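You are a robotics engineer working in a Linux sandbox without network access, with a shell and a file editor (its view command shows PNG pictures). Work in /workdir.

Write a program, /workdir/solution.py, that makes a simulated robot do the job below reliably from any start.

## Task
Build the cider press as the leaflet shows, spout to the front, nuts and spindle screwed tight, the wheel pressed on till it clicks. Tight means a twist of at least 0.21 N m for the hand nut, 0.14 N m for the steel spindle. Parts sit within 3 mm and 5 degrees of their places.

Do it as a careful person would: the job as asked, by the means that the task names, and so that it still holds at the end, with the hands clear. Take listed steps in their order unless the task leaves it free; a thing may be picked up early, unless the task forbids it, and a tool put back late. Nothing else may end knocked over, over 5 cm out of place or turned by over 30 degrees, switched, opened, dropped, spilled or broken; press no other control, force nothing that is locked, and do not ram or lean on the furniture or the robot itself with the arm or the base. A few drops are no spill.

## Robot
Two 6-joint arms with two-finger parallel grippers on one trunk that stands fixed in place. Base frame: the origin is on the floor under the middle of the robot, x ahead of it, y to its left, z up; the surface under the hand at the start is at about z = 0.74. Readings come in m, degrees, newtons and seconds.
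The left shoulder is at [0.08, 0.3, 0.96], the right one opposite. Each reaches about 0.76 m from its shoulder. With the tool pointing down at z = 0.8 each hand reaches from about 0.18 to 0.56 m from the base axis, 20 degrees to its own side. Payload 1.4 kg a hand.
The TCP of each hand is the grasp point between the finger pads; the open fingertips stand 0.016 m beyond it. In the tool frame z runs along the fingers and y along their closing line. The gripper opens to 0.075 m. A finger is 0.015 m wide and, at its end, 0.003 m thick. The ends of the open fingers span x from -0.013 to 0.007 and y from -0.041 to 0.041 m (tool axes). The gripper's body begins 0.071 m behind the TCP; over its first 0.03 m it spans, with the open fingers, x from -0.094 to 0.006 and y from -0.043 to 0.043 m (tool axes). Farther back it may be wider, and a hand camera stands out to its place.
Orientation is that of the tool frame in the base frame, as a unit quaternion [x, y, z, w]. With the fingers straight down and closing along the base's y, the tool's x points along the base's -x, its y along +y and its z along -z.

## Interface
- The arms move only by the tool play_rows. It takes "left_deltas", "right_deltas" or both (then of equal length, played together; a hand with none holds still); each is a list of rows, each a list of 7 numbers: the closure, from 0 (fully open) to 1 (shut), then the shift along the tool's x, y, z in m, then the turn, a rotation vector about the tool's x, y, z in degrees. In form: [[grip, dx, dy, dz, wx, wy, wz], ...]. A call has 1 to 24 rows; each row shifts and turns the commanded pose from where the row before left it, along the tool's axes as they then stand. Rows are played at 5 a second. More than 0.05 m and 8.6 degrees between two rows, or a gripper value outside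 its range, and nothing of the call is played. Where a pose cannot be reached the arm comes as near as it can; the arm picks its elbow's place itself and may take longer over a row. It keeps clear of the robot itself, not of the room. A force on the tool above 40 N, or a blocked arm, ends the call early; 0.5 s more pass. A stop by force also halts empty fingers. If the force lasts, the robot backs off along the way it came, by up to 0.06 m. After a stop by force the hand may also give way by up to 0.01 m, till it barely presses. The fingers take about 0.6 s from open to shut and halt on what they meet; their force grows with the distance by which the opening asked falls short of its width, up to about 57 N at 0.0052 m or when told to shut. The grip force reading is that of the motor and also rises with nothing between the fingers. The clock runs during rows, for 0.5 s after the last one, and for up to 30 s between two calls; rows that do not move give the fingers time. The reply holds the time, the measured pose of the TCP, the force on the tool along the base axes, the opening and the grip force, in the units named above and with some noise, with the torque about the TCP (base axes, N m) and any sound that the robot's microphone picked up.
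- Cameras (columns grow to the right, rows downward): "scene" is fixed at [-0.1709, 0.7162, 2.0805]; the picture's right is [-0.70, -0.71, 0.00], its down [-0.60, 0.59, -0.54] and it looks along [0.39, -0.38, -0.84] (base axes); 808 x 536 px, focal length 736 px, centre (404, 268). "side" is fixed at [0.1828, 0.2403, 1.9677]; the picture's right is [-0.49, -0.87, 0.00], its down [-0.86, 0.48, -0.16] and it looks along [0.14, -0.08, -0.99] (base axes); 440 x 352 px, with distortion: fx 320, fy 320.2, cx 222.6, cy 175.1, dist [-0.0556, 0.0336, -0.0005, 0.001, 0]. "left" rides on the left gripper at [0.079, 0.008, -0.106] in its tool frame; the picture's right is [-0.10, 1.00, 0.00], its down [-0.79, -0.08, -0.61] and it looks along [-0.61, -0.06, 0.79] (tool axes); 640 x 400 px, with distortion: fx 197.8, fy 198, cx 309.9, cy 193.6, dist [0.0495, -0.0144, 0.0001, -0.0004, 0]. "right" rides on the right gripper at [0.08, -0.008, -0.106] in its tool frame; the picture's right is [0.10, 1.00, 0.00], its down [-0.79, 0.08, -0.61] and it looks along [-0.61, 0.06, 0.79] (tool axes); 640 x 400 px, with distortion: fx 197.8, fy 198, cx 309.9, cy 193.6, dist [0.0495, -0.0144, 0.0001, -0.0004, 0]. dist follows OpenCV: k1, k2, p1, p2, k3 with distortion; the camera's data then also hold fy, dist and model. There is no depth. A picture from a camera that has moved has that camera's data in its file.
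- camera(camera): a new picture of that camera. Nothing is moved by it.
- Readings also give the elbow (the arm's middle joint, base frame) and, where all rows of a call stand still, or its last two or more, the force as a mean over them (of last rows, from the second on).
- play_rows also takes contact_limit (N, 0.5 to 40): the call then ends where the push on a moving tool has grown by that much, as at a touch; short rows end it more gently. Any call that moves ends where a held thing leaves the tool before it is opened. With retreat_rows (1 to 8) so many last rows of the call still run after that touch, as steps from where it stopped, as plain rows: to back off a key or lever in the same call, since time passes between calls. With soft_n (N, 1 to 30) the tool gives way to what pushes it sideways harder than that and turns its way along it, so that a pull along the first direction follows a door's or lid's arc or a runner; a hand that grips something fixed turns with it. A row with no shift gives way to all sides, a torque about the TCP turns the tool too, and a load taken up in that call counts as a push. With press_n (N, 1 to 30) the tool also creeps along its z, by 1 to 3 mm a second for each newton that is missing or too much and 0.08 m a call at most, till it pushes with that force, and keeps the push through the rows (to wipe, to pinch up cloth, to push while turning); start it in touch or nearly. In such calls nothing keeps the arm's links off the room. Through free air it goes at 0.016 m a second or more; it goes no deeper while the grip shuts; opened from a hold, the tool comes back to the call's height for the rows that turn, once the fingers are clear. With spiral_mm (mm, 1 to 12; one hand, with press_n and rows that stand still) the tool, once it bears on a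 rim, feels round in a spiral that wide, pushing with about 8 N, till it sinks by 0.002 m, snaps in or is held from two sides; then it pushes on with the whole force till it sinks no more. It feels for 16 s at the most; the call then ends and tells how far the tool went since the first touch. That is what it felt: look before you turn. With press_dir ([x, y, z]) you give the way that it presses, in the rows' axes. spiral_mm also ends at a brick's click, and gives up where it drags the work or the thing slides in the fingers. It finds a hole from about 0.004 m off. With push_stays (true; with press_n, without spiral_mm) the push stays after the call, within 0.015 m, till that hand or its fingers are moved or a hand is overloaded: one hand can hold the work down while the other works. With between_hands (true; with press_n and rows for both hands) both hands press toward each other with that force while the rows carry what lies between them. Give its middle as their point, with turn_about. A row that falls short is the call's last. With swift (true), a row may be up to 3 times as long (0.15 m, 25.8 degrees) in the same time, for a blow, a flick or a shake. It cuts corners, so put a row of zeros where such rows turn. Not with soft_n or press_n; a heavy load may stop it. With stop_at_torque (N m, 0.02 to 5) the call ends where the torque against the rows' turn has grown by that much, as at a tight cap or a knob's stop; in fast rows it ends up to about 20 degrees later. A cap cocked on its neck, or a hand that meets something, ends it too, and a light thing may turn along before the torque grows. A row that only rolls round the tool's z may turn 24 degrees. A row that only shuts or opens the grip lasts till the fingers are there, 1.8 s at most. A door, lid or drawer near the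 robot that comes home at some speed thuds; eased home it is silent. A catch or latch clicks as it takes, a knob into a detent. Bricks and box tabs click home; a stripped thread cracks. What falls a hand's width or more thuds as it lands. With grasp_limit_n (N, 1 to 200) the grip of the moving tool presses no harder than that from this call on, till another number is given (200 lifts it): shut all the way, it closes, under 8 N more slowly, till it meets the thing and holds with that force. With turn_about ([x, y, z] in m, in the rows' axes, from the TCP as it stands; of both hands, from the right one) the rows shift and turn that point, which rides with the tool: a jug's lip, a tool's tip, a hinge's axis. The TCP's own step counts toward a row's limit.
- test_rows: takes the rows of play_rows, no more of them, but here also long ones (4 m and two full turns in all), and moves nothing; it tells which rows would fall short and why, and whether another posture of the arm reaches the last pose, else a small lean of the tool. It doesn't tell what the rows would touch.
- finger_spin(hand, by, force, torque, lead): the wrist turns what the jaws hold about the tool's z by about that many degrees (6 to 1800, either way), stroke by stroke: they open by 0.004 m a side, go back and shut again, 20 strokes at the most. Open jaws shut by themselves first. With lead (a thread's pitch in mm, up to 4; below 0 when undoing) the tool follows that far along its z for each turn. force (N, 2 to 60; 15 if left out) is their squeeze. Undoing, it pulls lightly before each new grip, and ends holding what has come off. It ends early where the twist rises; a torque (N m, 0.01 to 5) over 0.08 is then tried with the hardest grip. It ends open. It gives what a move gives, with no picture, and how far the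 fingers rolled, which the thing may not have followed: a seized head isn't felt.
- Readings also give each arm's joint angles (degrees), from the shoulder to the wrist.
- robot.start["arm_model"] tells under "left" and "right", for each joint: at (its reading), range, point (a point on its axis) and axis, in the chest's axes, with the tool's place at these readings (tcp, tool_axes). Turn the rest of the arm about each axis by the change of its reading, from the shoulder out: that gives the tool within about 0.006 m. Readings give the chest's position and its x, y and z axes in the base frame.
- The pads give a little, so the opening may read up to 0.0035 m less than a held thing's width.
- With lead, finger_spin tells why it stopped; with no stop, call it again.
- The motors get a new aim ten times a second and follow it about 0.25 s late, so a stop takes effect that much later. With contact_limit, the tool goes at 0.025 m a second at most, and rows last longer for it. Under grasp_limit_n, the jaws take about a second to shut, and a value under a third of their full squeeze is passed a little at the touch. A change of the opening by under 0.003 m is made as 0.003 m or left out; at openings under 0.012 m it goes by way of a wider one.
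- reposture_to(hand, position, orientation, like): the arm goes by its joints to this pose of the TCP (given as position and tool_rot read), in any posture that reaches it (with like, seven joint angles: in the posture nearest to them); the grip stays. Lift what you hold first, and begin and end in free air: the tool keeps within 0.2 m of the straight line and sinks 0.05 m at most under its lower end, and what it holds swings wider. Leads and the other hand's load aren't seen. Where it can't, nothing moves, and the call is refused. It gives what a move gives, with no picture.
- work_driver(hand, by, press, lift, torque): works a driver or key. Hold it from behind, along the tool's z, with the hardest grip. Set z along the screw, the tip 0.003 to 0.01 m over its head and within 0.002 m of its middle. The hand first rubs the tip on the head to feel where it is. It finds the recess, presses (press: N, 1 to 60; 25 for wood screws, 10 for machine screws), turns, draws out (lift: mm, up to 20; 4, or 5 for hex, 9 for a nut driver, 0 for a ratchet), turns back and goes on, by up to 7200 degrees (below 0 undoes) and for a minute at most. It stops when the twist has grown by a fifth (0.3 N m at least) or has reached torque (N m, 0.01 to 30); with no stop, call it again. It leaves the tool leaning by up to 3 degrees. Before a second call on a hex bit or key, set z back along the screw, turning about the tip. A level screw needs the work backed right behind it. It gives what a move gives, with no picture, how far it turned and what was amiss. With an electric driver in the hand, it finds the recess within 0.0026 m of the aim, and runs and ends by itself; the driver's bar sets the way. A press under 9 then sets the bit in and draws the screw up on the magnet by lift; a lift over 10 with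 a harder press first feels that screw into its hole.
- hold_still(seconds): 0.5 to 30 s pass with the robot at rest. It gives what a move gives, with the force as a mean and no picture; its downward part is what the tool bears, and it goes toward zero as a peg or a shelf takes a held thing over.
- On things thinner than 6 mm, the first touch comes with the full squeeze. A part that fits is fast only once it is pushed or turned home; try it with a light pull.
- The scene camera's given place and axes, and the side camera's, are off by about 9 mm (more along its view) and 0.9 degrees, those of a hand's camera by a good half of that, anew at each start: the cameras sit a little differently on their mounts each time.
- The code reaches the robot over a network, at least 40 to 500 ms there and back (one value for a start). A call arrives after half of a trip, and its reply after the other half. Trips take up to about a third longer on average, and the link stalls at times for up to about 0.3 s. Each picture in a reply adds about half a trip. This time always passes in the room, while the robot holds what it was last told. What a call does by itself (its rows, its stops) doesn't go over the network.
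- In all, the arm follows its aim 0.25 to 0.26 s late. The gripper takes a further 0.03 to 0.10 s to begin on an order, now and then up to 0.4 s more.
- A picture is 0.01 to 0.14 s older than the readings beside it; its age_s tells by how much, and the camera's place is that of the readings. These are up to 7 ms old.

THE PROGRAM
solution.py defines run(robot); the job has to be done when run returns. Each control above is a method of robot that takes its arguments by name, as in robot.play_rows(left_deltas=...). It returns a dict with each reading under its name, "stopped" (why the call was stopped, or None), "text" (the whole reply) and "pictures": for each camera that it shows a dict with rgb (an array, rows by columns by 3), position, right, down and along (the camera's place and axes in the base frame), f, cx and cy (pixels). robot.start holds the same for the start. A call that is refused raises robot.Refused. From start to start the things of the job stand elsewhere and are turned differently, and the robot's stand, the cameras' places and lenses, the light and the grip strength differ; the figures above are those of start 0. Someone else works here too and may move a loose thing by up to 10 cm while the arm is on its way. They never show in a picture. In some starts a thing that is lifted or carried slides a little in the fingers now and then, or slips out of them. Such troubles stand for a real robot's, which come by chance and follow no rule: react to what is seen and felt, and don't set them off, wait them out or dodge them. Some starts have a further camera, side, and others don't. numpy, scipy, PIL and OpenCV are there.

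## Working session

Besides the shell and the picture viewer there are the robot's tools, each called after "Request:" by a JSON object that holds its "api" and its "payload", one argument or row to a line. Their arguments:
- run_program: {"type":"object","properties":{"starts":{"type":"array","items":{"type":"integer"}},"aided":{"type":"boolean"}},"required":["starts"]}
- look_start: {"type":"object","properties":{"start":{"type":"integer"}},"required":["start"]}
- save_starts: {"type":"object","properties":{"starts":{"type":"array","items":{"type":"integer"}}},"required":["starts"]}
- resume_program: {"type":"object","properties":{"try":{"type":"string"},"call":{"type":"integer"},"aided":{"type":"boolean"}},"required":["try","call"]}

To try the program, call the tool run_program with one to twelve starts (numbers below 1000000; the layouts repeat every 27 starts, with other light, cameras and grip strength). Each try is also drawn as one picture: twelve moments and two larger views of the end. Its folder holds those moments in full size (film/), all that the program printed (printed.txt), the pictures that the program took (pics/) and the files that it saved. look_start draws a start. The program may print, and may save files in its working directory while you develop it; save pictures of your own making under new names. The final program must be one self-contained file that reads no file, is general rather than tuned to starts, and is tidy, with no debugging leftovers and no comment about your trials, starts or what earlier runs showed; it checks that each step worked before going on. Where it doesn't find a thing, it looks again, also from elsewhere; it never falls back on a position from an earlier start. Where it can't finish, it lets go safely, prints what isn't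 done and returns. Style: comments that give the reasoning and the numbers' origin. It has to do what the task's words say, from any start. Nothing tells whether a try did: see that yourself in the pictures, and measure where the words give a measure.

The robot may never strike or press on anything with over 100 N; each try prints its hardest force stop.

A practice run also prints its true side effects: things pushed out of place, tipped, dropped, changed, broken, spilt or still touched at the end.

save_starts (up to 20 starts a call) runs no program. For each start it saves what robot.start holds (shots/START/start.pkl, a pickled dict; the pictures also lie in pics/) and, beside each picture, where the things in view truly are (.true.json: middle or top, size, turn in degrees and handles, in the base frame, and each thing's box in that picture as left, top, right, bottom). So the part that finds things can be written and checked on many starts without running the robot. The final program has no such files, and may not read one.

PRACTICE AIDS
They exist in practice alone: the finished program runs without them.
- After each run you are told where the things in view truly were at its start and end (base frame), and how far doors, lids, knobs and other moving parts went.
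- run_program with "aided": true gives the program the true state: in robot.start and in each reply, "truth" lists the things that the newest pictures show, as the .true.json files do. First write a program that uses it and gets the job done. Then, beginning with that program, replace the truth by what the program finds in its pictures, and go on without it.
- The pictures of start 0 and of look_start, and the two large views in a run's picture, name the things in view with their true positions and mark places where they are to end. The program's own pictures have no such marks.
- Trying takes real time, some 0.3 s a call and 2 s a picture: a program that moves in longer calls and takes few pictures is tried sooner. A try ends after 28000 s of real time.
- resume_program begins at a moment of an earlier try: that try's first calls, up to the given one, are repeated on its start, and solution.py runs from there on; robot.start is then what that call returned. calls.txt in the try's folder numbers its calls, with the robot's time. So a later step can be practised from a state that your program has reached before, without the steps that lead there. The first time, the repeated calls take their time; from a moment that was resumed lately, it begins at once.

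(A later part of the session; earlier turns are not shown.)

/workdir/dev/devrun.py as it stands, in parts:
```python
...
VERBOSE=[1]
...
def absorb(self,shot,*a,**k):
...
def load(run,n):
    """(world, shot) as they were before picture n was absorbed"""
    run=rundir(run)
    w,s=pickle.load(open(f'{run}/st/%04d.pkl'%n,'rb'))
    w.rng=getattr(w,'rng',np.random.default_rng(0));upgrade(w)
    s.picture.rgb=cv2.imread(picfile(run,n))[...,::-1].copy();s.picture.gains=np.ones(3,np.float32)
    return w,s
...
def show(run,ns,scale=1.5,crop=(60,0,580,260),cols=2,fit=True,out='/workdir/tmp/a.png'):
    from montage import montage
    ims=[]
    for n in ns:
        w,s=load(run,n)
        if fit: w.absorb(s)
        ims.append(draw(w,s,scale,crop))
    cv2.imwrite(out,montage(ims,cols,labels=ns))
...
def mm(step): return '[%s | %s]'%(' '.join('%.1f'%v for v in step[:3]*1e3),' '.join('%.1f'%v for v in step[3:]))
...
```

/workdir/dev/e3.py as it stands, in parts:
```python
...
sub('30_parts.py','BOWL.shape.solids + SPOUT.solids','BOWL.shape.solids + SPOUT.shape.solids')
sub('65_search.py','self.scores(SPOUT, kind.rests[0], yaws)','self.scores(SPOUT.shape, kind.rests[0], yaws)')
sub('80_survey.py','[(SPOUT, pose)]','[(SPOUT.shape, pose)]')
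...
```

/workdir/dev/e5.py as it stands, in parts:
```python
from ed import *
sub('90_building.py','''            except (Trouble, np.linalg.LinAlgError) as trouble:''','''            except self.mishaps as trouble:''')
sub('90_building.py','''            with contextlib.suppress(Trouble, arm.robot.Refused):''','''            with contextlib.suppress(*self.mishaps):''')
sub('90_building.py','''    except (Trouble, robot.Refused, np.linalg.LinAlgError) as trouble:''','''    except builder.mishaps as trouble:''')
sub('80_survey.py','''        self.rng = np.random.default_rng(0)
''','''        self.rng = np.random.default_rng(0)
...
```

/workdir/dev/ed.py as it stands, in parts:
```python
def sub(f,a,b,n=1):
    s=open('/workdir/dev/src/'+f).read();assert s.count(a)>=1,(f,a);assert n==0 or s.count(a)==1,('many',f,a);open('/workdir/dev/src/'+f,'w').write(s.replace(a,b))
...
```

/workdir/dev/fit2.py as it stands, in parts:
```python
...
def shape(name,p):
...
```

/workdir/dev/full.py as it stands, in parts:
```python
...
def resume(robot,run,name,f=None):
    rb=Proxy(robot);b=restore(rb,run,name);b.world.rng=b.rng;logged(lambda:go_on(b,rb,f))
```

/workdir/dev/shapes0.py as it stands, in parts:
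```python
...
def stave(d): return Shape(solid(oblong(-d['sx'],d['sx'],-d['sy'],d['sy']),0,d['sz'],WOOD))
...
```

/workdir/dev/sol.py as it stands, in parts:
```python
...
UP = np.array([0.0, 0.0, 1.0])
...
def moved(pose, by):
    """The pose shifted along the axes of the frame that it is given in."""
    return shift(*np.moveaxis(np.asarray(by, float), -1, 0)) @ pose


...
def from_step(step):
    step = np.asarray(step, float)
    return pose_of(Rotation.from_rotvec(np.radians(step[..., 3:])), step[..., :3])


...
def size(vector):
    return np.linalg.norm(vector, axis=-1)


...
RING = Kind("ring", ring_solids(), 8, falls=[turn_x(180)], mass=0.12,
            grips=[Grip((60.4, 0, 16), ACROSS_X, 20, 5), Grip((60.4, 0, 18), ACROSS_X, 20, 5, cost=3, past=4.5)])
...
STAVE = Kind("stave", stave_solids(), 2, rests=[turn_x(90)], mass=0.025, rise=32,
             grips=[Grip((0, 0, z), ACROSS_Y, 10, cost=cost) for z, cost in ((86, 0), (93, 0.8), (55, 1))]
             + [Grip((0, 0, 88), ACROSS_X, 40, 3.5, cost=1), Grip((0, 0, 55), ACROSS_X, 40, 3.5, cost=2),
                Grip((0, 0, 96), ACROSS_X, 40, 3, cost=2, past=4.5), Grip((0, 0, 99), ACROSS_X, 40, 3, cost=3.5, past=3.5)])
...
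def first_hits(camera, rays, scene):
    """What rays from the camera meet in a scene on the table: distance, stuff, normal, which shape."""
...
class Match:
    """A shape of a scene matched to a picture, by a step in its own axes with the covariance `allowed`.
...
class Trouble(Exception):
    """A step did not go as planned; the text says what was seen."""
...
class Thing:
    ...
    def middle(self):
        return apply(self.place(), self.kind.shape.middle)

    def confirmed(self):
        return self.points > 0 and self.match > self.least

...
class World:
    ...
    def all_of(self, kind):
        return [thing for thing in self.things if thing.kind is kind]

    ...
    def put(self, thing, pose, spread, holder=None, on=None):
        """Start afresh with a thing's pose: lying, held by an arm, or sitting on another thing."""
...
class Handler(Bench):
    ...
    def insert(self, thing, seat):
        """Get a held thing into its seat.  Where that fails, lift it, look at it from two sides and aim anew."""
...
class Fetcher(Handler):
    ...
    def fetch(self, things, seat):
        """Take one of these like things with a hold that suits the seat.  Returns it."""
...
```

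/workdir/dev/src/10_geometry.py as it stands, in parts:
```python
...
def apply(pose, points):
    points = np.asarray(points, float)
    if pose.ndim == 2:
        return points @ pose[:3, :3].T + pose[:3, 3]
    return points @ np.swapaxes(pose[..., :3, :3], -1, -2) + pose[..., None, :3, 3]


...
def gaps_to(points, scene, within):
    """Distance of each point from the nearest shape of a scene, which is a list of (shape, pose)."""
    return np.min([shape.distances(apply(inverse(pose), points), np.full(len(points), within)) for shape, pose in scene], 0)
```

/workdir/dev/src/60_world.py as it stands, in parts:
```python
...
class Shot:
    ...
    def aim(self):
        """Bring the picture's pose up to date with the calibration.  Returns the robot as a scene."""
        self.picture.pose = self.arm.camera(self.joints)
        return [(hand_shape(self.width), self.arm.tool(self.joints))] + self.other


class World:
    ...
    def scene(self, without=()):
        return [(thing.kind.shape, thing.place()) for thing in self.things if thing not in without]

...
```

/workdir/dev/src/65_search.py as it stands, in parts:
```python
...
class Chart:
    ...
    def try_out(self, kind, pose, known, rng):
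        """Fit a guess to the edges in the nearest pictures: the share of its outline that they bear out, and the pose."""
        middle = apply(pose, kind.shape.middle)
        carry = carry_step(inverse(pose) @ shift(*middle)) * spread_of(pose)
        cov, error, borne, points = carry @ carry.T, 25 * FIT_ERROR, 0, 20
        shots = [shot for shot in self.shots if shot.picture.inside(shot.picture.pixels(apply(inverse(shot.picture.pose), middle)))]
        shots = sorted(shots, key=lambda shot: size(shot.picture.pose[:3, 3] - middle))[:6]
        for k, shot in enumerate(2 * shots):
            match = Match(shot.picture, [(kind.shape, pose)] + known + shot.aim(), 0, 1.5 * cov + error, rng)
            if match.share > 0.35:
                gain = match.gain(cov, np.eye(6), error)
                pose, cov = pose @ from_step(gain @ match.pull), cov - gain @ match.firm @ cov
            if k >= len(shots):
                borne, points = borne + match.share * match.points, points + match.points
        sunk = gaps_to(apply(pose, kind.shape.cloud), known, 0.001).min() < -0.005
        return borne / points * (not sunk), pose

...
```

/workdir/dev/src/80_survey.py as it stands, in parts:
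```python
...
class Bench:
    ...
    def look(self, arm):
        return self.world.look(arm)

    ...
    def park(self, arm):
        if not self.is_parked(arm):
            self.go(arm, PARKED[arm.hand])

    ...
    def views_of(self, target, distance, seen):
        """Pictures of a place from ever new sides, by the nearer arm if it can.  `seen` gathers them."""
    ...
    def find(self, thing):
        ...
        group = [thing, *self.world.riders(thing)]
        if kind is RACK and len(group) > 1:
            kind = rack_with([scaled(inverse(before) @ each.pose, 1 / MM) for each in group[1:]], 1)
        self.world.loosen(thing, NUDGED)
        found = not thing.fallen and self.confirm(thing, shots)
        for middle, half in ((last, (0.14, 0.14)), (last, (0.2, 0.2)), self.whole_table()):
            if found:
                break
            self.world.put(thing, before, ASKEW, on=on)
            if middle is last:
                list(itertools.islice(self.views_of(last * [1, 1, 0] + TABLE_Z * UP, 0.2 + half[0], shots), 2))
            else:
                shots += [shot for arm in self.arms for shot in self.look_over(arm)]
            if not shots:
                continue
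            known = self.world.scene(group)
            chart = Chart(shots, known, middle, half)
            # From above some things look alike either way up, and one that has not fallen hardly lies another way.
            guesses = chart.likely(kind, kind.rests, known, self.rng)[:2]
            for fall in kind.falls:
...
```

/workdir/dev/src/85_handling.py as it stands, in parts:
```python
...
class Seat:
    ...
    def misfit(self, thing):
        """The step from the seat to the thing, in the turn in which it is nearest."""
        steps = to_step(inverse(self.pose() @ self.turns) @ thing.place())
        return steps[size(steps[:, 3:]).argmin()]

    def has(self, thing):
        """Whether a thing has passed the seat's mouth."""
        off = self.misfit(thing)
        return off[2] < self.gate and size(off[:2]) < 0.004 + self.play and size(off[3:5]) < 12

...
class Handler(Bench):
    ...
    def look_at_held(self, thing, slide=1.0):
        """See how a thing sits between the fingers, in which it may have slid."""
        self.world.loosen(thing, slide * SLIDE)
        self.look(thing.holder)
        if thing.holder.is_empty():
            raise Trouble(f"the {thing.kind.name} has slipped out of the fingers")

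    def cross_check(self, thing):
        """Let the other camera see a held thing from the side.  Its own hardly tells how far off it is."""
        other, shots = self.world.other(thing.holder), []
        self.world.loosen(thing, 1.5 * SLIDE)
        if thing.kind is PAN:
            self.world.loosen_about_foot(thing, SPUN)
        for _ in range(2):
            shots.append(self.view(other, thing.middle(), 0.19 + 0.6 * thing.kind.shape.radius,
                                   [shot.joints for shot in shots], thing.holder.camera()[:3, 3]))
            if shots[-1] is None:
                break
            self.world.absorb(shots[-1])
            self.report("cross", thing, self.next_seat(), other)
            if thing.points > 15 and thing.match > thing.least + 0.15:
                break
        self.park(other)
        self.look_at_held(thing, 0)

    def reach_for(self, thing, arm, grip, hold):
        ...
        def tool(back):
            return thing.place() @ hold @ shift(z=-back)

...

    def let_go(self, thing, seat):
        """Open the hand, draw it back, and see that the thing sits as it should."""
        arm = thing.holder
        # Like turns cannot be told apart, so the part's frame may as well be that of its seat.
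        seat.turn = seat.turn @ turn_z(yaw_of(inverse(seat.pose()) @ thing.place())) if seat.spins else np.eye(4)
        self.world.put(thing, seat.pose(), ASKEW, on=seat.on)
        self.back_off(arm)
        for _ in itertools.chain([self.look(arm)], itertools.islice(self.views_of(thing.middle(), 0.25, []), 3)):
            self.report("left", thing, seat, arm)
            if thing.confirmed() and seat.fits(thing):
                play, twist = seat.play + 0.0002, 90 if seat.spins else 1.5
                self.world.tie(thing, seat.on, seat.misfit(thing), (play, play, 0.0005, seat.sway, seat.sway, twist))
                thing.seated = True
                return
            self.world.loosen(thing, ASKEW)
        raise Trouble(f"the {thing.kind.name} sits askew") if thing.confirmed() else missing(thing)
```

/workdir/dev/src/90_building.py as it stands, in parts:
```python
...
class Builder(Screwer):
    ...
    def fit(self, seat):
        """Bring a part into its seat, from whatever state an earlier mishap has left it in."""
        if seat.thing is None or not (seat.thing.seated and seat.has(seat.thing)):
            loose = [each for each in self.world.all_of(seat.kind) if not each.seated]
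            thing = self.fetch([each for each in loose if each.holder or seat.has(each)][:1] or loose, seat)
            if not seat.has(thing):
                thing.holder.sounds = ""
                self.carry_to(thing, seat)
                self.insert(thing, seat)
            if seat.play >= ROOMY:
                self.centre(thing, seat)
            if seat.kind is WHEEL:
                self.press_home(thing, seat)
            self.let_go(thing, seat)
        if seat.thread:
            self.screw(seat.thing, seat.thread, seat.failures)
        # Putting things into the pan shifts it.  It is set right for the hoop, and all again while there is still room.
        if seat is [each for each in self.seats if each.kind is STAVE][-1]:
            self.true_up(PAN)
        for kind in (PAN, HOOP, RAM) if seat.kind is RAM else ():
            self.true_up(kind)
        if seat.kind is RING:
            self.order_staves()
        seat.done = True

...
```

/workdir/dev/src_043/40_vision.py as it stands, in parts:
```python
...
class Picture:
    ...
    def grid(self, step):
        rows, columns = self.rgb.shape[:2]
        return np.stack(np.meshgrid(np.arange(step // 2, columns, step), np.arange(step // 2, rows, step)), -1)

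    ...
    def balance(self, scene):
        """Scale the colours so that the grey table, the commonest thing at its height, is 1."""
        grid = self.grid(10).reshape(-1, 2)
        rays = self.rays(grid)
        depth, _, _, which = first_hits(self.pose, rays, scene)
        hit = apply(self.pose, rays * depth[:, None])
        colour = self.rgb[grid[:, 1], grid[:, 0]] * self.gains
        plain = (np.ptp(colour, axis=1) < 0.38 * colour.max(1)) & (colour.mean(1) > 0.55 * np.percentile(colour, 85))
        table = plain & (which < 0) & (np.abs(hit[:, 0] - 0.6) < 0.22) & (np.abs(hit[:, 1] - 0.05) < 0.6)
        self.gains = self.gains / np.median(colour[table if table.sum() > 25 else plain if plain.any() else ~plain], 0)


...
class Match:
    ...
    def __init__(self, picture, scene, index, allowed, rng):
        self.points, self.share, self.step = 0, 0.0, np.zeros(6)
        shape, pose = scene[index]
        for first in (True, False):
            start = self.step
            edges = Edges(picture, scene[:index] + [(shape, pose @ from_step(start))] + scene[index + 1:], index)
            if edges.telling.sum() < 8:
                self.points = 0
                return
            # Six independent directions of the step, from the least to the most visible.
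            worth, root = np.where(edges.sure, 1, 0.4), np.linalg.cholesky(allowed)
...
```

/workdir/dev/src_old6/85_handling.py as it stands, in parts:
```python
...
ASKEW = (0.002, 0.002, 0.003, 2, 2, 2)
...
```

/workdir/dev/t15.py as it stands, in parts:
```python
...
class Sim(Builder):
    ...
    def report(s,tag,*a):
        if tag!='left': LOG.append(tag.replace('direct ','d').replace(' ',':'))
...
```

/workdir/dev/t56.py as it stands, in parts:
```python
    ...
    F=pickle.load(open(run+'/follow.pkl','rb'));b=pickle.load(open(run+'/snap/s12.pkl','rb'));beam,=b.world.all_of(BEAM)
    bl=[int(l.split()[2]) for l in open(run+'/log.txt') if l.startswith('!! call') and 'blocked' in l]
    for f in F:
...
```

```bash
cd /workdir/dev; cat > e1.py <<'E'
from ed import *
sub('40_vision.py','''        colour = self.rgb[grid[:, 1], grid[:, 0]] * self.gains
        plain = (np.ptp(colour, axis=1) < 0.38 * colour.max(1)) & (colour.mean(1) > 0.55 * np.percentile(colour, 85))
        table = plain & (which < 0) & (np.abs(hit[:, 0] - 0.6) < 0.22) & (np.abs(hit[:, 1] - 0.05) < 0.6)
        self.gains = self.gains / np.median(colour[table if table.sum() > 25 else plain if plain.any() else ~plain], 0)
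''','''        colour = self.rgb[grid[:, 1], grid[:, 0]].astype(np.float32) + 0.1
        bright = colour.mean(1) > 0.55 * np.percentile(colour, 85)
        # Under a strong colour cast wood looks greyer than the table, so grey is judged against the whole picture.
        tint = colour / np.median(colour[bright], 0)
        plain = bright & (np.ptp(tint, axis=1) < 0.3 * tint.max(1))
        table = plain & (which < 0) & (np.abs(hit[:, 0] - 0.6) < 0.22) & (np.abs(hit[:, 1] - 0.05) < 0.6)
        self.gains = 1 / np.median(colour[table if table.sum() > 25 else bright], 0)
''')
sub('40_vision.py','''        self.points, self.share, self.step = 0, 0.0, np.zeros(6)
''','''        self.points, self.share, self.step, self.support = 0, 0.0, np.zeros(6), np.zeros(6)
''')
sub('65_search.py','''        sunk = gaps_to(apply(pose, kind.shape.cloud), known, 0.001).min() < -0.005
''','''        # A fit may slide onto a like thing that is known already; then only its middle lies deep within that.
        body = np.vstack([kind.shape.cloud] + [kind.shape.middle] * (kind in (NUT, STAVE)))
        sunk = gaps_to(apply(pose, body), known, 0.001).min() < -0.003 - 0.002 * (kind not in (NUT, STAVE))
''')
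E
grep -n "def gaps_to" -A14 src/10_geometry.py; grep -n "def distances" -A22 src/10_geometry.py; cat ed.py
```

```text
260:def gaps_to(points, scene, within):
261-    """Distance of each point from the nearest shape of a scene, which is a list of (shape, pose)."""
262-    return np.min([shape.distances(apply(inverse(pose), points), np.full(len(points), within)) for shape, pose in scene], 0)
229:    def distances(self, points, within):
230-        """Distance of each point from the shape; infinite where it is surely over `within`."""
231-        found = np.full(len(points), np.inf)
232-        near = np.flatnonzero((np.abs(points - self.middle) - self.half).max(1) < within)
233-        apart = (points[near] ** 2).sum(1)[:, None] - 2 * points[near] @ self.middles.T + (self.middles ** 2).sum(1)
234-        point, index = np.nonzero(apart < (self.radii + within[near, None]) ** 2)
235-        beyond = np.einsum("nfi,ni->nf", self.normals[index], points[near[point]]) - self.offsets[index]
236-        caps, sides = beyond[:, :2].max(1), beyond[:, 2:].max(1)
237-        np.minimum.at(found, near[point], np.where(np.minimum(caps, sides) > 0, np.hypot(caps, sides),
238-                                                   np.maximum(caps, sides)))
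239-        return found
240-
241-    def edges_from(self, origin):
242-        """Corner pairs of the edges that may show from this point."""
243-        facing = self.normals @ origin > self.offsets
244-        one, other = (facing[self.edges[:, 2], self.edges[:, k]] for k in (3, 4))
245-        return self.edges[np.where(self.edges[:, 5] > 0, one != other, one | other), :2]
246-
247-    @functools.cached_property
248-    def cloud(self):
249-        """Evenly spread points of the shape, which stand for it while it is carried."""
250-        rng = np.random.default_rng(0)
251-        points = np.vstack([self.corners] + [rng.dirichlet(np.full(len(corners), 0.08), 30 + int(1e5 * r * r)) @ corners
def sub(f,a,b,n=1):
    s=open('/workdir/dev/src/'+f).read();assert s.count(a)>=1,(f,a);assert n==0 or s.count(a)==1,('many',f,a);open('/workdir/dev/src/'+f,'w').write(s.replace(a,b))
def between(f,a,z,b):
    """replace from a up to (not including) z"""
    s=open('/workdir/dev/src/'+f).read();i=s.index(a);j=len(s) if z is None else s.index(z,i+1);open('/workdir/dev/src/'+f,'w').write(s[:i]+b+s[j:])
```

```bash
cd /workdir/dev; python - <<'E'
s=open('e1.py').read()
i=s.index("sub('65_search.py'")
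s=s[:i]+'''sub('65_search.py',"""        return borne / points * (not sunk), pose
""","""        # The fit may also have slid onto a like thing that is known already.
        twice = any(shape is kind.shape and size((other - pose)[:3] @ (*shape.middle, 1)) < 0.008 for shape, other in known)
        return borne / points * (not sunk and not twice), pose
""")
sub('60_world.py',"""            if again.points > 20 and again.share > max(match.share + 0.15, thing.least + 0.25):
""","""            # A half hidden stave is easily mixed up with its neighbours, so each direction has to be borne out.
            plain = thing.holder is None or thing.kind is not STAVE or (again.share > 0.78 and again.support.min() > 0.55)
            if plain and again.points > 20 and again.share > max(match.share + 0.15, thing.least + 0.25):
""")
sub('85_handling.py',"""                start = arm.tool()
        return seat.has(thing)
""","""                start = arm.tool()
        # A stave that is let go on top of the ring falls into the basket, where no hand gets at it.
        if thing.kind is STAVE and thing.match < 0.67:
            self.cross_check(thing)
            return thing.match > 0.3 and seat.has(thing)
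        return seat.has(thing)
""")
'''
open('e1.py','w').write(s)
E
python e1.py; python build.py; cat > t54.py <<'E'
from devrun import *
VERBOSE[0]=0
def chroma(g): return np.log(g[[0,2]]/g[1])
def bal(self,scene,th):
        grid = self.grid(10).reshape(-1, 2)
        rays = self.rays(grid)
        depth, _, _, which = first_hits(self.pose, rays, scene)
        hit = apply(self.pose, rays * depth[:, None])
        colour = self.rgb[grid[:, 1], grid[:, 0]].astype(np.float32) + 0.1
        bright = colour.mean(1) > 0.55 * np.percentile(colour, 85)
        out=[]
        for t in th:
            tint = colour / (np.median(colour[bright], 0) if t else 1)
            plain = bright & (np.ptp(tint, axis=1) < (t or .38) * tint.max(1))
            table = plain & (which < 0) & (np.abs(hit[:, 0] - 0.6) < 0.22) & (np.abs(hit[:, 1] - 0.05) < 0.6)
            out.append(1 / np.median(colour[table if table.sum() > 25 else plain if plain.any() else bright], 0))
        return out
tot=0
for run in sorted(glob.glob('/workdir/runs/04[05]_start*')):
    ks=[int(os.path.basename(f)[:4]) for f in sorted(glob.glob(run+'/st/*.pkl'))]
    out={}
    for k in ks[:24]+ks[24::len(ks)//25+1]:
        w,s=load(run,k)
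        out.setdefault(s.arm.hand,[]).append([np.r_[chroma(g),np.log(g[1])] for g in bal(s.picture,w.scene()+s.aim(),(0,.38,.3,.24,.18))])
    for h,v in out.items():
        v=np.array(v);m=np.median(v[:,2],0);e=np.abs(v-m)[...,:2].max(2);tot=tot+np.array([(e>.05).sum(0),(e>.08).sum(0),(e>.12).sum(0),(np.abs(v[:,:,2]-v[:,:1,2])>.1).sum(0)])
print(tot)
E
timeout 550 python t54.py
```

```text
[[44 24 26 28 32]
 [15 11 10 12 14]
 [ 6  2  2  3  4]
 [ 0 15 15 17 25]]
```

```bash
cd /workdir/dev; cat > t57.py <<'E'
from devrun import *
import re
VERBOSE[0]=0
for run in sorted(glob.glob('/workdir/runs/04[05]_start*')):
    L=open(run+'/log.txt').read().splitlines();kind=None
    for l in L:
        if l.startswith('-- fit'): kind=l.split()[3]
        m=re.match(r'\s+left (\d+) .* m(\d+)/(\d+)',l)
        if m and kind=='stave' and int(m[2])<84:
            try: w,s=load(run,int(m[1]))
            except Exception: continue
            c=[t for t in w.all_of(STAVE) if not t.seated and t.holder is None and t.on is not None and t.on.kind is RING]
            if not c: continue
            t=c[-1];k=w.things.index(t);p0=t.pose;cov=w.cov[np.ix_(t.slot,t.slot)].copy();w.absorb(s);out=[]
            share=t.match;t.pose=p0
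            for up,sp in ((.016,(.004,.004,.002,4,4,4)),):
              for rep in range(3):
                t.pose=moved(p0,up*UP)
                mt=Match(s.picture,w.scene()+s.aim(),k,np.diag(np.array(sp)**2),w.rng);out.append('%.2f/%d s%.2f %s'%(mt.share,mt.points,mt.support.min(),mm(mt.step)))
            print(run[-3:],m[1],m[2],m[3],'now %.2f'%share,*out,flush=True)
E
timeout 550 python t57.py
```

```text
192 622 82 23 now 0.83 0.26/31 s0.21 [-0.5 2.4 -0.1 | 0.3 -0.8 0.6] 0.29/31 s0.23 [-0.4 2.8 -0.2 | 0.6 -0.6 0.5] 0.27/30 s0.20 [-1.2 1.7 0.3 | -0.1 -2.6 1.2]
197 630 64 135 now 0.64 0.67/200 s0.58 [0.0 -1.7 -1.0 | 0.5 -0.0 0.7] 0.72/178 s0.71 [0.4 -3.8 0.8 | 4.8 -1.0 -0.4] 0.71/178 s0.71 [0.4 -3.9 0.9 | 4.9 -1.0 -0.2]
198 437 65 43 now 0.70 0.35/51 s0.19 [-0.1 5.5 0.1 | 4.1 0.9 1.5] 0.33/51 s0.19 [-0.1 5.5 0.1 | 4.1 0.9 1.6] 0.35/51 s0.19 [-0.0 5.5 0.1 | 4.1 0.9 1.6]
200 362 80 21 now 0.81 0.46/37 s0.02 [-1.1 6.5 -0.2 | 3.5 -0.4 1.2] 0.40/48 s0.21 [-1.8 0.7 0.3 | -0.2 -3.3 0.6] 0.38/48 s0.24 [-1.7 0.1 0.4 | -0.6 -3.3 1.0]
202 364 52 78 now 0.53 0.59/112 s0.46 [-2.0 1.1 -0.5 | -0.2 1.0 0.4] 0.59/116 s0.49 [-2.0 1.1 -0.2 | -0.3 0.7 0.7] 0.58/117 s0.45 [-2.0 1.1 -0.2 | -0.3 0.7 0.7]
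332 677 82 67 now 0.82 0.57/91 s0.09 [-0.9 0.2 -0.5 | 0.2 -0.9 -0.3] 0.54/91 s0.01 [-1.5 0.3 -0.8 | 0.2 -1.1 -0.2] 0.58/91 s0.09 [-1.1 0.1 -0.6 | 0.1 -1.2 -0.4]
339 511 58 56 now 0.57 0.85/27 s0.34 [-2.7 0.5 1.5 | -2.3 2.5 2.2] 0.85/27 s0.38 [-2.7 0.5 1.5 | -2.3 2.4 2.4] 0.86/29 s0.45 [-3.0 1.1 1.7 | -1.9 2.8 2.2]
340 437 68 64 now 0.69 0.56/81 s0.10 [0.2 0.2 -0.5 | 0.1 1.1 -0.3] 0.54/81 s0.10 [0.2 0.2 -0.5 | 0.1 1.1 -0.3] 0.56/81 s0.10 [0.2 0.2 -0.5 | 0.1 1.1 -0.3]
346 376 81 133 now 0.81 0.55/87 s0.20 [0.5 -0.2 -1.2 | 4.7 -0.9 -0.5] 0.54/87 s0.20 [0.5 -0.3 -1.1 | 4.6 -0.9 -0.5] 0.56/86 s0.20 [0.4 -0.2 -1.2 | 4.8 -0.8 -0.4]
346 414 79 43 now 0.81 0.60/72 s0.06 [4.8 -0.2 1.8 | -0.5 2.2 0.3] 0.58/73 s0.07 [2.7 -0.0 1.0 | -0.3 0.5 0.0] 0.58/73 s0.07 [2.6 -0.2 0.9 | -0.4 0.7 0.1]
346 421 69 62 now 0.71 0.68/66 s0.39 [-2.1 -2.9 -0.3 | -2.3 -2.5 1.4] 0.67/66 s0.49 [-2.0 -2.9 -0.3 | -2.3 -2.6 1.4] 0.70/66 s0.39 [-2.1 -2.9 -0.3 | -2.3 -2.6 1.4]
346 454 62 43 now 0.63 0.61/72 s0.13 [-0.0 1.7 0.0 | 0.8 -0.1 -1.2] 0.60/72 s0.11 [-0.1 1.7 0.0 | 0.6 -0.0 -1.9] 0.61/72 s0.13 [-0.1 1.6 -0.0 | 0.7 -0.2 -1.1]
```

```bash
cd /workdir/dev; cat > e2.py <<'E'
from ed import *
sub('85_handling.py',"""        if thing.kind is STAVE and thing.match < 0.67:
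            self.cross_check(thing)
            return thing.match > 0.3 and seat.has(thing)
""","""        if thing.kind is STAVE and thing.match < 0.67:
            return (self.cross_check(thing) or thing.confirmed()) and seat.has(thing)
""")
sub('85_handling.py','''        """Let the other camera see a held thing from the side.  Its own hardly tells how far off it is."""
        other, shots = self.world.other(thing.holder), []
''','''        """Let the other camera see a held thing from the side, and tell whether it did.  Its own hardly tells how far off it is."""
        other, shots, seen = self.world.other(thing.holder), [], False
''')
sub('85_handling.py','''            if thing.points > 15 and thing.match > thing.least + 0.15:
                break
        self.park(other)
        self.look_at_held(thing, 0)
''','''            if seen := thing.points > 15 and thing.match > thing.least + 0.15:
                break
        self.park(other)
        self.look_at_held(thing, 0)
        return seen
''')
sub('85_handling.py','''    def let_go(self, thing, seat):
''','''    def check_not_perched(self, stave, seat, shot):
        """A stave that stands on top of the ring has half its outline in common with one in the slot."""
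        pose, allowed = seat.pose(seat.entry), np.diag(np.array([0.004, 0.004, 0.002, 4, 4, 4]) ** 2)
        match = Match(shot.picture, [(STAVE.shape, pose)] + self.world.scene([stave]) + shot.aim(), 0, allowed, self.rng)
        if match.points > 20 and match.share > max(stave.match + 0.15, 0.77):
            self.world.put(stave, pose @ from_step(match.step), ASKEW)
            raise Trouble("the stave stands on top of the ring")

    def let_go(self, thing, seat):
''')
sub('85_handling.py','''        for _ in itertools.chain([self.look(arm)], itertools.islice(self.views_of(thing.middle(), 0.25, []), 3)):
            self.report("left", thing, seat, arm)
''','''        for shot in itertools.chain([self.look(arm)], itertools.islice(self.views_of(thing.middle(), 0.25, []), 3)):
            self.report("left", thing, seat, arm)
            if thing.kind is STAVE:
                self.check_not_perched(thing, seat, shot)
''')
sub('90_building.py','''            thing = self.fetch([each for each in loose if each.holder or seat.has(each)][:1] or loose, seat)
''','''            begun = [each for each in loose if each.holder or seat.has(each) or size(seat.misfit(each)[:3]) < 0.03]
            thing = self.fetch(begun[:1] or loose, seat)
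''')
sub('80_survey.py','''            self.world.put(thing, before, ASKEW, on=on)
            raise Trouble(f"the {kind.name} was not found")
''','''            self.world.put(thing, before, ASKEW, on=on)
            thing.lost |= thing.seated
            raise Trouble(f"the {kind.name} was not found")
''')
E
python e2.py; python build.py; grep -n "snap t\|-- fit\|While" ../runs/045_start339/log.txt | head -30; awk '/-- fit 9/{p=1} p{print} /\+\+ done 9/{exit}' ../runs/045_start339/log.txt | cut -c1-150 | head -5;  grep -n " 511 " ../runs/045_start339/log.txt
```

```text
95:-- fit 0 pan call 73 t 150.3
116:-- fit 1 ring call 101 t 202.8
137:-- fit 2 stave call 134 t 261.0
157:-- fit 3 stave call 165 t 340.1
175:-- fit 4 stave call 190 t 394.6
196:-- fit 5 stave call 227 t 462.5
217:-- fit 6 stave call 266 t 541.4
236:-- fit 7 stave call 300 t 608.0
255:-- fit 8 stave call 343 t 688.4
336:-- fit 9 stave call 511 t 1006.3
381:While fitting the hoop: the stave was not found.
382:== snap t0609 call 609 t 1199.2
383:-- fit 10 hoop call 614 t 1209.2
449:While fitting the hoop: the hoop did not go into its seat.
450:== snap t0744 call 744 t 1460.0
451:-- fit 10 hoop call 748 t 1467.1
484:-- fit 11 ram call 802 t 1551.1
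565:While fitting the ram: the ram did not go into its seat.
566:== snap t0949 call 949 t 1806.0
567:-- fit 11 ram call 953 t 1813.1
645:While fitting the ram: the ram did not go into its seat.
646:== snap t1082 call 1082 t 2060.9
647:-- fit 11 ram call 1086 t 2067.7
727:While fitting the ram: the ram did not go into its seat.
728:== snap t1217 call 1217 t 2337.9
729:-- fit 11 ram call 1221 t 2345.3
805:While fitting the ram: the ram did not go into its seat.
806:== snap t1347 call 1347 t 2581.6
807:-- fit 11 ram call 1351 t 2588.5
890:While fitting the ram: the ram did not go into its seat.
-- fit 9 stave call 511 t 1006.3
    direct stave 0.7 511  F [0.1 0.  0.1] w75.0   
    take stave right grip 0 tilt 27 at [ 0.39 -0.29  0.8 ] None
  #514 r cam 2.5mm 0.12° (0.1s) bas96/110
  #517 r cam 0.2mm 0.13° (0.1s) bas93/105 rin37/16
333:    left 511 [1.4 0.3 -1.5 | 0.8 0.3 3.1] F [ 0.9  0.9 -0.3] w24.0 m58/56  
335:== snap s08 call 511 t 1006.3
336:-- fit 9 stave call 511 t 1006.3
337:    direct stave 0.7 511  F [0.1 0.  0.1] w75.0   
```

```bash
cd /workdir; sed -n 255,335p runs/045_start339/log.txt | cut -c1-140; cat > solution.py <<'E'
import sys
sys.path.insert(0,'/workdir/dev')
from full import *
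def f(b): b.seats=b.seats[:10]
def run(robot): resume(robot,'045_start339','s07',f)
E
```

```text
-- fit 8 stave call 343 t 688.4
    direct stave 0.7 343  F [-0.4 -0.8  1.1] w24.0   
    take stave right grip 0 tilt 27 at [ 0.34 -0.34  0.8 ] None
  #347 r cam 0.9mm 0.41° (0.2s) 
  #349 r cam 0.4mm 0.12° (0.1s) 
  #351 r cam 1.5mm 0.33° (0.2s) 
  #360 r cam 1.3mm 0.43° (0.4s) bas100/74 sta*61/31
  #367 r cam 2.9mm 0.29° (0.4s) bas90/80 sta*42/28
  #369 r cam 0.9mm 0.14° (0.4s) bas96/76 sta*34/32
  #373 r cam 0.4mm 0.07° (0.4s) bas96/78 sta*44/34
  #377 r cam 1.4mm 0.11° (0.4s) bas97/74 sta*70/54
  #379 r cam 0.7mm 0.19° (0.3s) bas94/71 sta*62/29
    hover 379 [2.1 -1.2 21.3 | -2.1 -0.9 -0.7] F [ 1.2  1.4 -0.5] w9.0 m62/29  
    down 380 [3.6 -2.5 20.6 | -2.1 -0.9 -0.9] F [3.2 0.7 0.5] w9.0 m62/29  
    down 381 [4.9 0.1 19.6 | -1.6 -0.9 -0.4] F [-1.2 -0.3  0.3] w9.0 m62/29  
    down 382 [4.3 1.6 18.8 | 0.5 -1.3 0.0] F [-0.9 -1.7  2.5] w9.0 m62/29  
  #383 r cam 0.8mm 0.25° (0.4s) bas97/71 sta*34/50
    look 383 [3.3 2.1 19.1 | 0.7 -1.2 0.5] F [-0.9 -1.7  2.5] w9.0 m34/50  
  #387 r cam 0.9mm 0.09° (0.4s) bas94/70 sta*45/53
    look 387 [3.3 -7.0 24.1 | -4.0 -0.8 0.1] F [0.6 0.3 0.2] w9.0 m45/53  
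  #390 r cam 0.3mm 0.05° (0.3s) bas97/71 sta*28/14
  #393 l cam 0.1mm 0.17° (0.3s) bas96/133 sta*84/72
    cross 393 [3.0 3.9 23.4 | 5.7 -0.5 -0.2] F [ 0.1 -0.4 -0.8] w75.0 m84/72  
  #396 r cam 0.2mm 0.04° (0.3s) bas95/71 sta*75/20
  #402 r cam 0.5mm 0.13° (0.3s) bas97/76 sta*94/34
  #409 r cam 0.8mm 0.07° (0.3s) bas98/74 sta*89/19
  #416 r cam 0.2mm 0.06° (0.3s) bas97/75 sta*85/20
  #423 r cam 0.4mm 0.12° (0.4s) bas94/76 sta*39/28
    hover 423 [2.4 -1.2 20.8 | -2.2 -0.4 0.1] F [-0.6 -1.1  0.1] w9.0 m39/28  
    down 424 [2.2 -1.1 20.4 | -2.3 -0.3 0.1] F [0.2 0.6 0.8] w9.0 m39/28  
    down 425 [3.0 1.2 20.2 | -1.7 -0.3 -0.4] F [1.5 1.7 4.1] w9.0 m39/28  
    down 426 [2.6 4.0 19.2 | 0.8 -0.8 0.2] F [ 0.7 -0.3  3.6] w9.0 m39/28  
  #427 r cam 0.8mm 0.12° (0.4s) bas95/71 sta*79/24
    look 427 [3.0 3.5 19.9 | 0.9 -0.9 0.1] F [ 0.7 -0.3  3.6] w9.0 m79/24  
  #432 r cam 0.4mm 0.09° (0.3s) bas98/73 sta*23/13
    look 432 [2.9 1.0 20.2 | 0.1 -0.8 -0.1] F [-0.2 -0.3 -0.6] w9.0 m23/13  
  #435 r cam 0.4mm 0.07° (0.3s) bas95/73 sta*8/12
  #438 l cam 0.4mm 0.16° (0.3s) bas98/201 sta*87/70
    cross 438 [2.8 -0.4 19.0 | -0.2 -0.7 -0.3] F [ 0.  -0.1  0. ] w75.0 m87/70  
  #441 r cam 0.4mm 0.07° (0.3s) bas97/72 sta*100/30
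  #444 r cam 0.9mm 0.09° (0.3s) bas97/71 sta*51/37
  #447 r cam 0.7mm 0.08° (0.4s) bas97/72 sta*55/38
  #449 r cam 0.8mm 0.05° (0.4s) bas95/70 sta*7/39
    hover 449 [0.5 -0.3 21.0 | -2.3 -0.5 0.0] F [ 0.2  0.3 -0.9] w9.0 m7/39  
    down 450 [-1.3 -0.7 17.9 | -2.6 -0.2 0.1] F [ 0.9 -0.1  1.1] w9.0 m7/39  
    down 451 [0.2 -0.4 17.3 | -1.9 0.1 -0.1] F [ 0.4 -0.2  1.9] w9.0 m7/39  
    down 452 [0.5 2.7 17.5 | 0.8 -0.7 0.1] F [ 0.8 -1.1  2.4] w9.0 m7/39  
  #453 r cam 0.6mm 0.10° (0.3s) bas95/71 sta*17/39
    look 453 [0.8 2.9 18.1 | 0.9 -0.7 0.1] F [ 0.8 -1.1  2.4] w9.0 m17/39  
  #458 r cam 0.7mm 0.19° (0.2s) bas97/72 sta*58/36
    look 458 [2.2 3.1 17.9 | 1.0 -0.9 0.2] F [ 0.8  0.4 -0.3] w9.0 m58/36  
  #461 r cam 0.8mm 0.11° (0.2s) bas97/70 sta*24/37
  #465 l cam 1.0mm 0.25° (0.2s) bas97/82 sta*93/60
    cross 465 [0.3 5.7 17.2 | 2.1 -0.6 0.3] F [-0.1  1.4 -0.8] w75.0 m93/60  
  #470 r cam 0.4mm 0.04° (0.2s) bas97/70 sta*0/26
  #476 r cam 1.2mm 0.17° (0.3s) bas95/71 sta*39/63
  #478 r cam 0.3mm 0.09° (0.2s) bas97/73 sta*46/52
    hover 478 [1.4 -0.4 20.2 | -2.1 -0.9 0.6] F [-0.5 -1.1 -0.2] w9.0 m46/52  
    down 479 [-0.4 -1.8 13.9 | -2.5 -0.4 0.7] F [-1.7 -1.2 -1.3] w9.0 m46/52  
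    down 480 [2.7 2.4 14.1 | -1.7 -0.3 -0.2] F [2.1 2.2 2.4] w9.0 m46/52  
    down 481 [3.5 2.3 13.4 | 1.0 -0.4 -0.2] F [-1.2 -1.1 -0.1] w9.0 m46/52  
  #482 r cam 1.1mm 0.11° (0.2s) bas93/74 sta*96/29
    look 482 [3.0 6.7 16.0 | 2.5 -0.7 -0.3] F [-1.2 -1.1 -0.1] w9.0 m96/29  
  #487 r cam 1.8mm 0.24° (0.2s) bas97/76 sta*30/10
    look 487 [1.9 -1.3 15.7 | 0.0 0.0 -0.3] F [-0.6  0.1  0. ] w9.0 m30/10  
  #490 r cam 1.4mm 0.21° (0.3s) bas94/79 sta*40/37
  #494 l cam 1.5mm 0.27° (0.2s) bas100/84 sta*88/113
    cross 494 [-0.6 -8.3 16.3 | -3.1 0.5 -0.1] F [-0.1  0.5 -1.2] w75.0 m88/113  
  #498 r cam 0.3mm 0.10° (0.3s) bas98/77 sta*10/38
  #502 r cam 0.6mm 0.08° (0.3s) bas98/72 sta*38/34
  #504 r cam 0.8mm 0.07° (0.3s) bas97/71 sta*45/40
    hover 504 [1.1 -1.9 18.1 | -2.3 -0.6 0.2] F [0.5 1.  0.4] w9.0 m45/40  
    down 505 [2.0 -3.3 17.8 | -2.2 -0.5 0.0] F [-0.9 -0.7 -0.3] w9.0 m45/40  
    down 506 [1.7 0.4 12.2 | -1.9 0.0 0.0] F [-1.6 -0.8 -0.5] w9.0 m45/40  
    down 507 [1.1 2.8 11.0 | 0.4 -0.5 0.4] F [ 0.  -0.4 -0.5] w9.0 m45/40  
  #508 r cam 0.5mm 0.07° (0.2s) bas94/71 sta*43/46
    look 508 [1.0 3.1 11.4 | 0.4 -0.4 0.5] F [ 0.  -0.4 -0.5] w9.0 m43/46  
  #511 r cam 0.9mm 0.05° (0.2s) bas93/73
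    left 511 [1.4 0.3 -1.5 | 0.8 0.3 3.1] F [ 0.9  0.9 -0.3] w24.0 m58/56  
++ done 8 stave fails 0 at [-60.5 1.2 30.1 | -0.4 1.7 -89.0] truth None
== snap s08 call 511 t 1006.3
```

Request:
{"api": "resume_program", "payload": {
  "try": "045_start339",
  "call": 343
}}

```text
start 339: the program ran to its end; ended at 914 s after 115 calls; force stops 0; side effects: none; picture: runs/046_start339/film.png
truly, at the start (base frame, m): juice pan middle [0.39, 0.372, 0.752], turned -180.0 degrees; slotted ring middle [0.581, 0.374, 0.75], turned 8.0 degrees; oak stave middle [0.344, -0.194, 0.798], turned -95.0 degrees; oak stave middle [0.339, -0.247, 0.798], turned -95.0 degrees; oak stave middle [0.335, -0.301, 0.798], turned -95.0 degrees; oak stave middle [0.33, -0.355, 0.798], turned -95.0 degrees; oak stave middle [0.393, -0.198, 0.798], turned -95.0 degrees; oak stave middle [0.389, -0.252, 0.798], turned -95.0 degrees; oak stave middle [0.384, -0.305, 0.798], turned -95.0 degrees; oak stave middle [0.38, -0.359, 0.798], turned -95.0 degrees; top hoop middle [0.662, -0.195, 0.749], turned 47.0 degrees; wooden ram middle [0.6, -0.383, 0.798], turned -74.0 degrees; cross beam middle [0.335, 0.023, 0.751], turned -94.0 degrees; hand nut middle [0.32, 0.481, 0.749], turned -113.0 degrees; hand nut middle [0.338, 0.207, 0.749], turned -106.0 degrees; steel spindle middle [0.438, -0.104, 0.766], turned -41.0 degrees
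truly, at the end (base frame, m): juice pan middle [0.478, 0.049, 0.774], turned -90.0 degrees; slotted ring middle [0.494, 0.049, 0.776], turned 0.0 degrees; oak stave middle [0.537, 0.091, 0.82], turned -45.0 degrees; oak stave middle [0.554, 0.049, 0.82], turned -90.0 degrees; oak stave middle [0.452, 0.006, 0.82], turned -45.0 degrees; oak stave middle [0.434, 0.049, 0.82], turned 90.0 degrees; oak stave middle [0.495, 0.109, 0.82], turned 0.0 degrees; oak stave middle [0.536, 0.006, 0.82], turned -135.0 degrees; oak stave middle [0.494, -0.011, 0.82], turned -180.0 degrees; oak stave middle [0.452, 0.091, 0.82], turned 45.0 degrees; top hoop middle [0.662, -0.195, 0.749], turned 47.0 degrees; wooden ram middle [0.6, -0.383, 0.798], turned -74.0 degrees; cross beam middle [0.335, 0.023, 0.751], turned -94.0 degrees; hand nut middle [0.32, 0.481, 0.749], turned -113.0 degrees; hand nut middle [0.338, 0.207, 0.749], turned -106.0 degrees; steel spindle middle [0.438, -0.104, 0.766], turned -41.0 degrees
BUILT | RESULT done 10 failures [] time 276 wait 258 robot 914 calls 458 rss 140
```

```bash
cd /workdir; cut -c1-140 runs/046_start339/log.txt | head -80; cd dev; python - <<'E'
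from devrun import *
VERBOSE[0]=0
show('045_start339',[360,377,383,427,449,508],scale=2.5,crop=(190,60,430,260),cols=3)
E
```

```text
-- fit 8 stave call 343 t 0
    direct stave 0.7 343  F [-0.4 -0.8  1.1] w24.0   
    take stave right grip 0 tilt 27 at [ 0.34 -0.34  0.8 ] None
  #347 r cam 1.2mm 0.48° (0.2s) 
  #350 r cam 1.3mm 0.22° (0.1s) 
  #352 r cam 0.8mm 0.19° (0.2s) 
  #361 r cam 1.4mm 0.35° (0.4s) bas94/72 sta*91/73
  #368 r cam 0.2mm 0.18° (0.3s) bas96/78 sta*29/31
  #372 r cam 0.6mm 0.09° (0.3s) bas94/78 sta*83/42
  #377 r cam 0.7mm 0.12° (0.4s) bas98/82 sta*23/30
  #379 r cam 0.3mm 0.07° (0.4s) bas97/81 sta*16/31
    hover 379 [-0.4 -1.2 19.5 | -1.6 -0.4 -0.6] F [-1.4 -0.1 -0.1] w9.0 m16/31  
    down 380 [-1.6 -1.8 16.2 | -1.9 -0.1 -0.6] F [-1.3 -0.4 -0.8] w9.0 m16/31  
    down 381 [-1.0 1.2 16.0 | -1.9 -0.0 -0.0] F [0.2 0.5 1.8] w9.0 m16/31  
    down 382 [1.6 2.9 16.1 | 0.5 -0.8 0.3] F [-2.  -1.   1.5] w9.0 m16/31  
  #383 r cam 0.9mm 0.05° (0.4s) bas97/79 sta*11/27
    look 383 [2.1 3.2 16.9 | 0.6 -0.8 -0.1] F [-2.  -1.   1.5] w9.0 m11/27  
  #388 r cam 0.9mm 0.04° (0.3s) bas97/80 sta*23/34
    look 388 [1.5 2.1 16.9 | 0.2 -0.5 -0.0] F [ 0.2 -0.3 -0.4] w9.0 m23/34  
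  #391 r cam 0.6mm 0.08° (0.3s) bas96/78 sta*4/24
  #394 l cam 1.2mm 0.06° (0.2s) bas96/158 sta*96/50
    cross 394 [1.5 -6.2 21.7 | -3.8 -0.5 -0.5] F [-0.3 -0.6  0.7] w75.0 m96/50  
  #397 r cam 0.2mm 0.07° (0.4s) bas97/78 sta*40/35
  #401 r cam 0.5mm 0.11° (0.3s) bas94/77 sta*47/34
  #406 r cam 1.6mm 0.23° (0.4s) bas90/76 sta*15/32
    hover 406 [0.1 -0.7 18.1 | -2.5 -0.7 0.1] F [ 2.   0.7 -1. ] w9.0 m15/32  
    down 407 [-0.6 -0.8 17.4 | -2.7 -0.5 0.2] F [ 0.9  1.1 -0.6] w9.0 m15/32  
    down 408 [0.1 1.0 11.5 | -2.0 0.0 -0.2] F [-0.4  0.2 -0.3] w9.0 m15/32  
    down 409 [0.3 0.0 4.8 | 0.0 -0.1 0.3] F [ 0.2  0.  -0.8] w9.0 m15/32  
  #410 r cam 0.3mm 0.06° (0.4s) bas92/78 sta*34/29
    look 410 [0.4 0.3 5.1 | -0.0 -0.1 0.2] F [ 0.2  0.  -0.8] w9.0 m34/29  
  #413 l cam 1.0mm 0.13° (0.2s) bas96/152 sta*83/74
    cross 413 [0.8 -0.7 7.4 | 0.1 0.1 -0.1] F [ 0.3 -0.3  0.3] w75.0 m83/74  
  #416 r cam 0.6mm 0.09° (0.3s) bas98/77 sta*23/30
  #419 r cam 2.5mm 0.26° (0.3s) bas98/75
    left 419 [1.3 0.9 -0.4 | 1.7 -0.2 4.9] F [1.5 1.  0.7] w24.0 m75/37  
++ done 8 stave fails 0 at [-61.0 -1.2 29.9 | 0.8 1.5 -86.3] truth None
== snap s08 call 419 t 828.5
-- fit 9 stave call 419 t 828.5
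    direct stave 0.7 419  F [-0.1  0.2  0.2] w75.0   
    take stave right grip 0 tilt 27 at [ 0.39 -0.29  0.8 ] None
  #422 r cam 1.6mm 0.37° (0.2s) bas95/105
  #424 r cam 1.4mm 0.26° (0.2s) bas95/106
  #428 r cam 0.8mm 0.25° (0.2s) bas92/106
  #436 r cam 0.6mm 0.20° (0.3s) bas91/245 sta*100/42
  #438 r cam 1.3mm 0.05° (0.3s) bas86/223 sta*100/41
    hover 438 [-1.3 1.2 20.1 | 0.5 2.2 -0.2] F [-0.4  1.3 -0.3] w9.0 m100/41  
    down 439 [-4.1 0.2 13.6 | -0.1 2.8 -0.1] F [-0.4 -0.2 -0.4] w9.0 m100/41  
    down 440 [2.1 -0.4 12.5 | -0.2 1.7 0.2] F [-0.5 -0.7 -1. ] w9.0 m100/41  
    down 441 [1.8 -0.1 6.0 | 0.0 0.1 -0.4] F [-0.3  0.6  0.1] w9.0 m100/41  
  #442 r cam 0.3mm 0.18° (0.3s) bas90/214 sta*100/37
    look 442 [2.0 0.1 5.9 | 0.1 0.1 -0.3] F [-0.3  0.6  0.1] w9.0 m100/37  
  #445 r cam 1.3mm 0.25° (0.3s) bas88/223
    left 445 [0.7 0.4 -0.6 | 0.1 -1.4 -0.1] F [-0.1  0.7  0. ] w24.0 m97/42  
  #451 l cam 0.7mm 0.15° (0.2s) bas98/89
  #455 l cam 0.7mm 0.07° (0.3s) bas98/75
    drift pan [-0.5  -1.49  0.  ] 455  F [ 0.9 -0.8  1.3] w75.0 m88/160  
++ done 9 stave fails 0 at [-0.7 -61.7 29.2 | 0.0 -0.7 -0.1] truth None
== snap s09 call 455 t 903.8
BUILT
RESULT done 10 failures [] time 276 wait 258 robot 914 calls 458
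```

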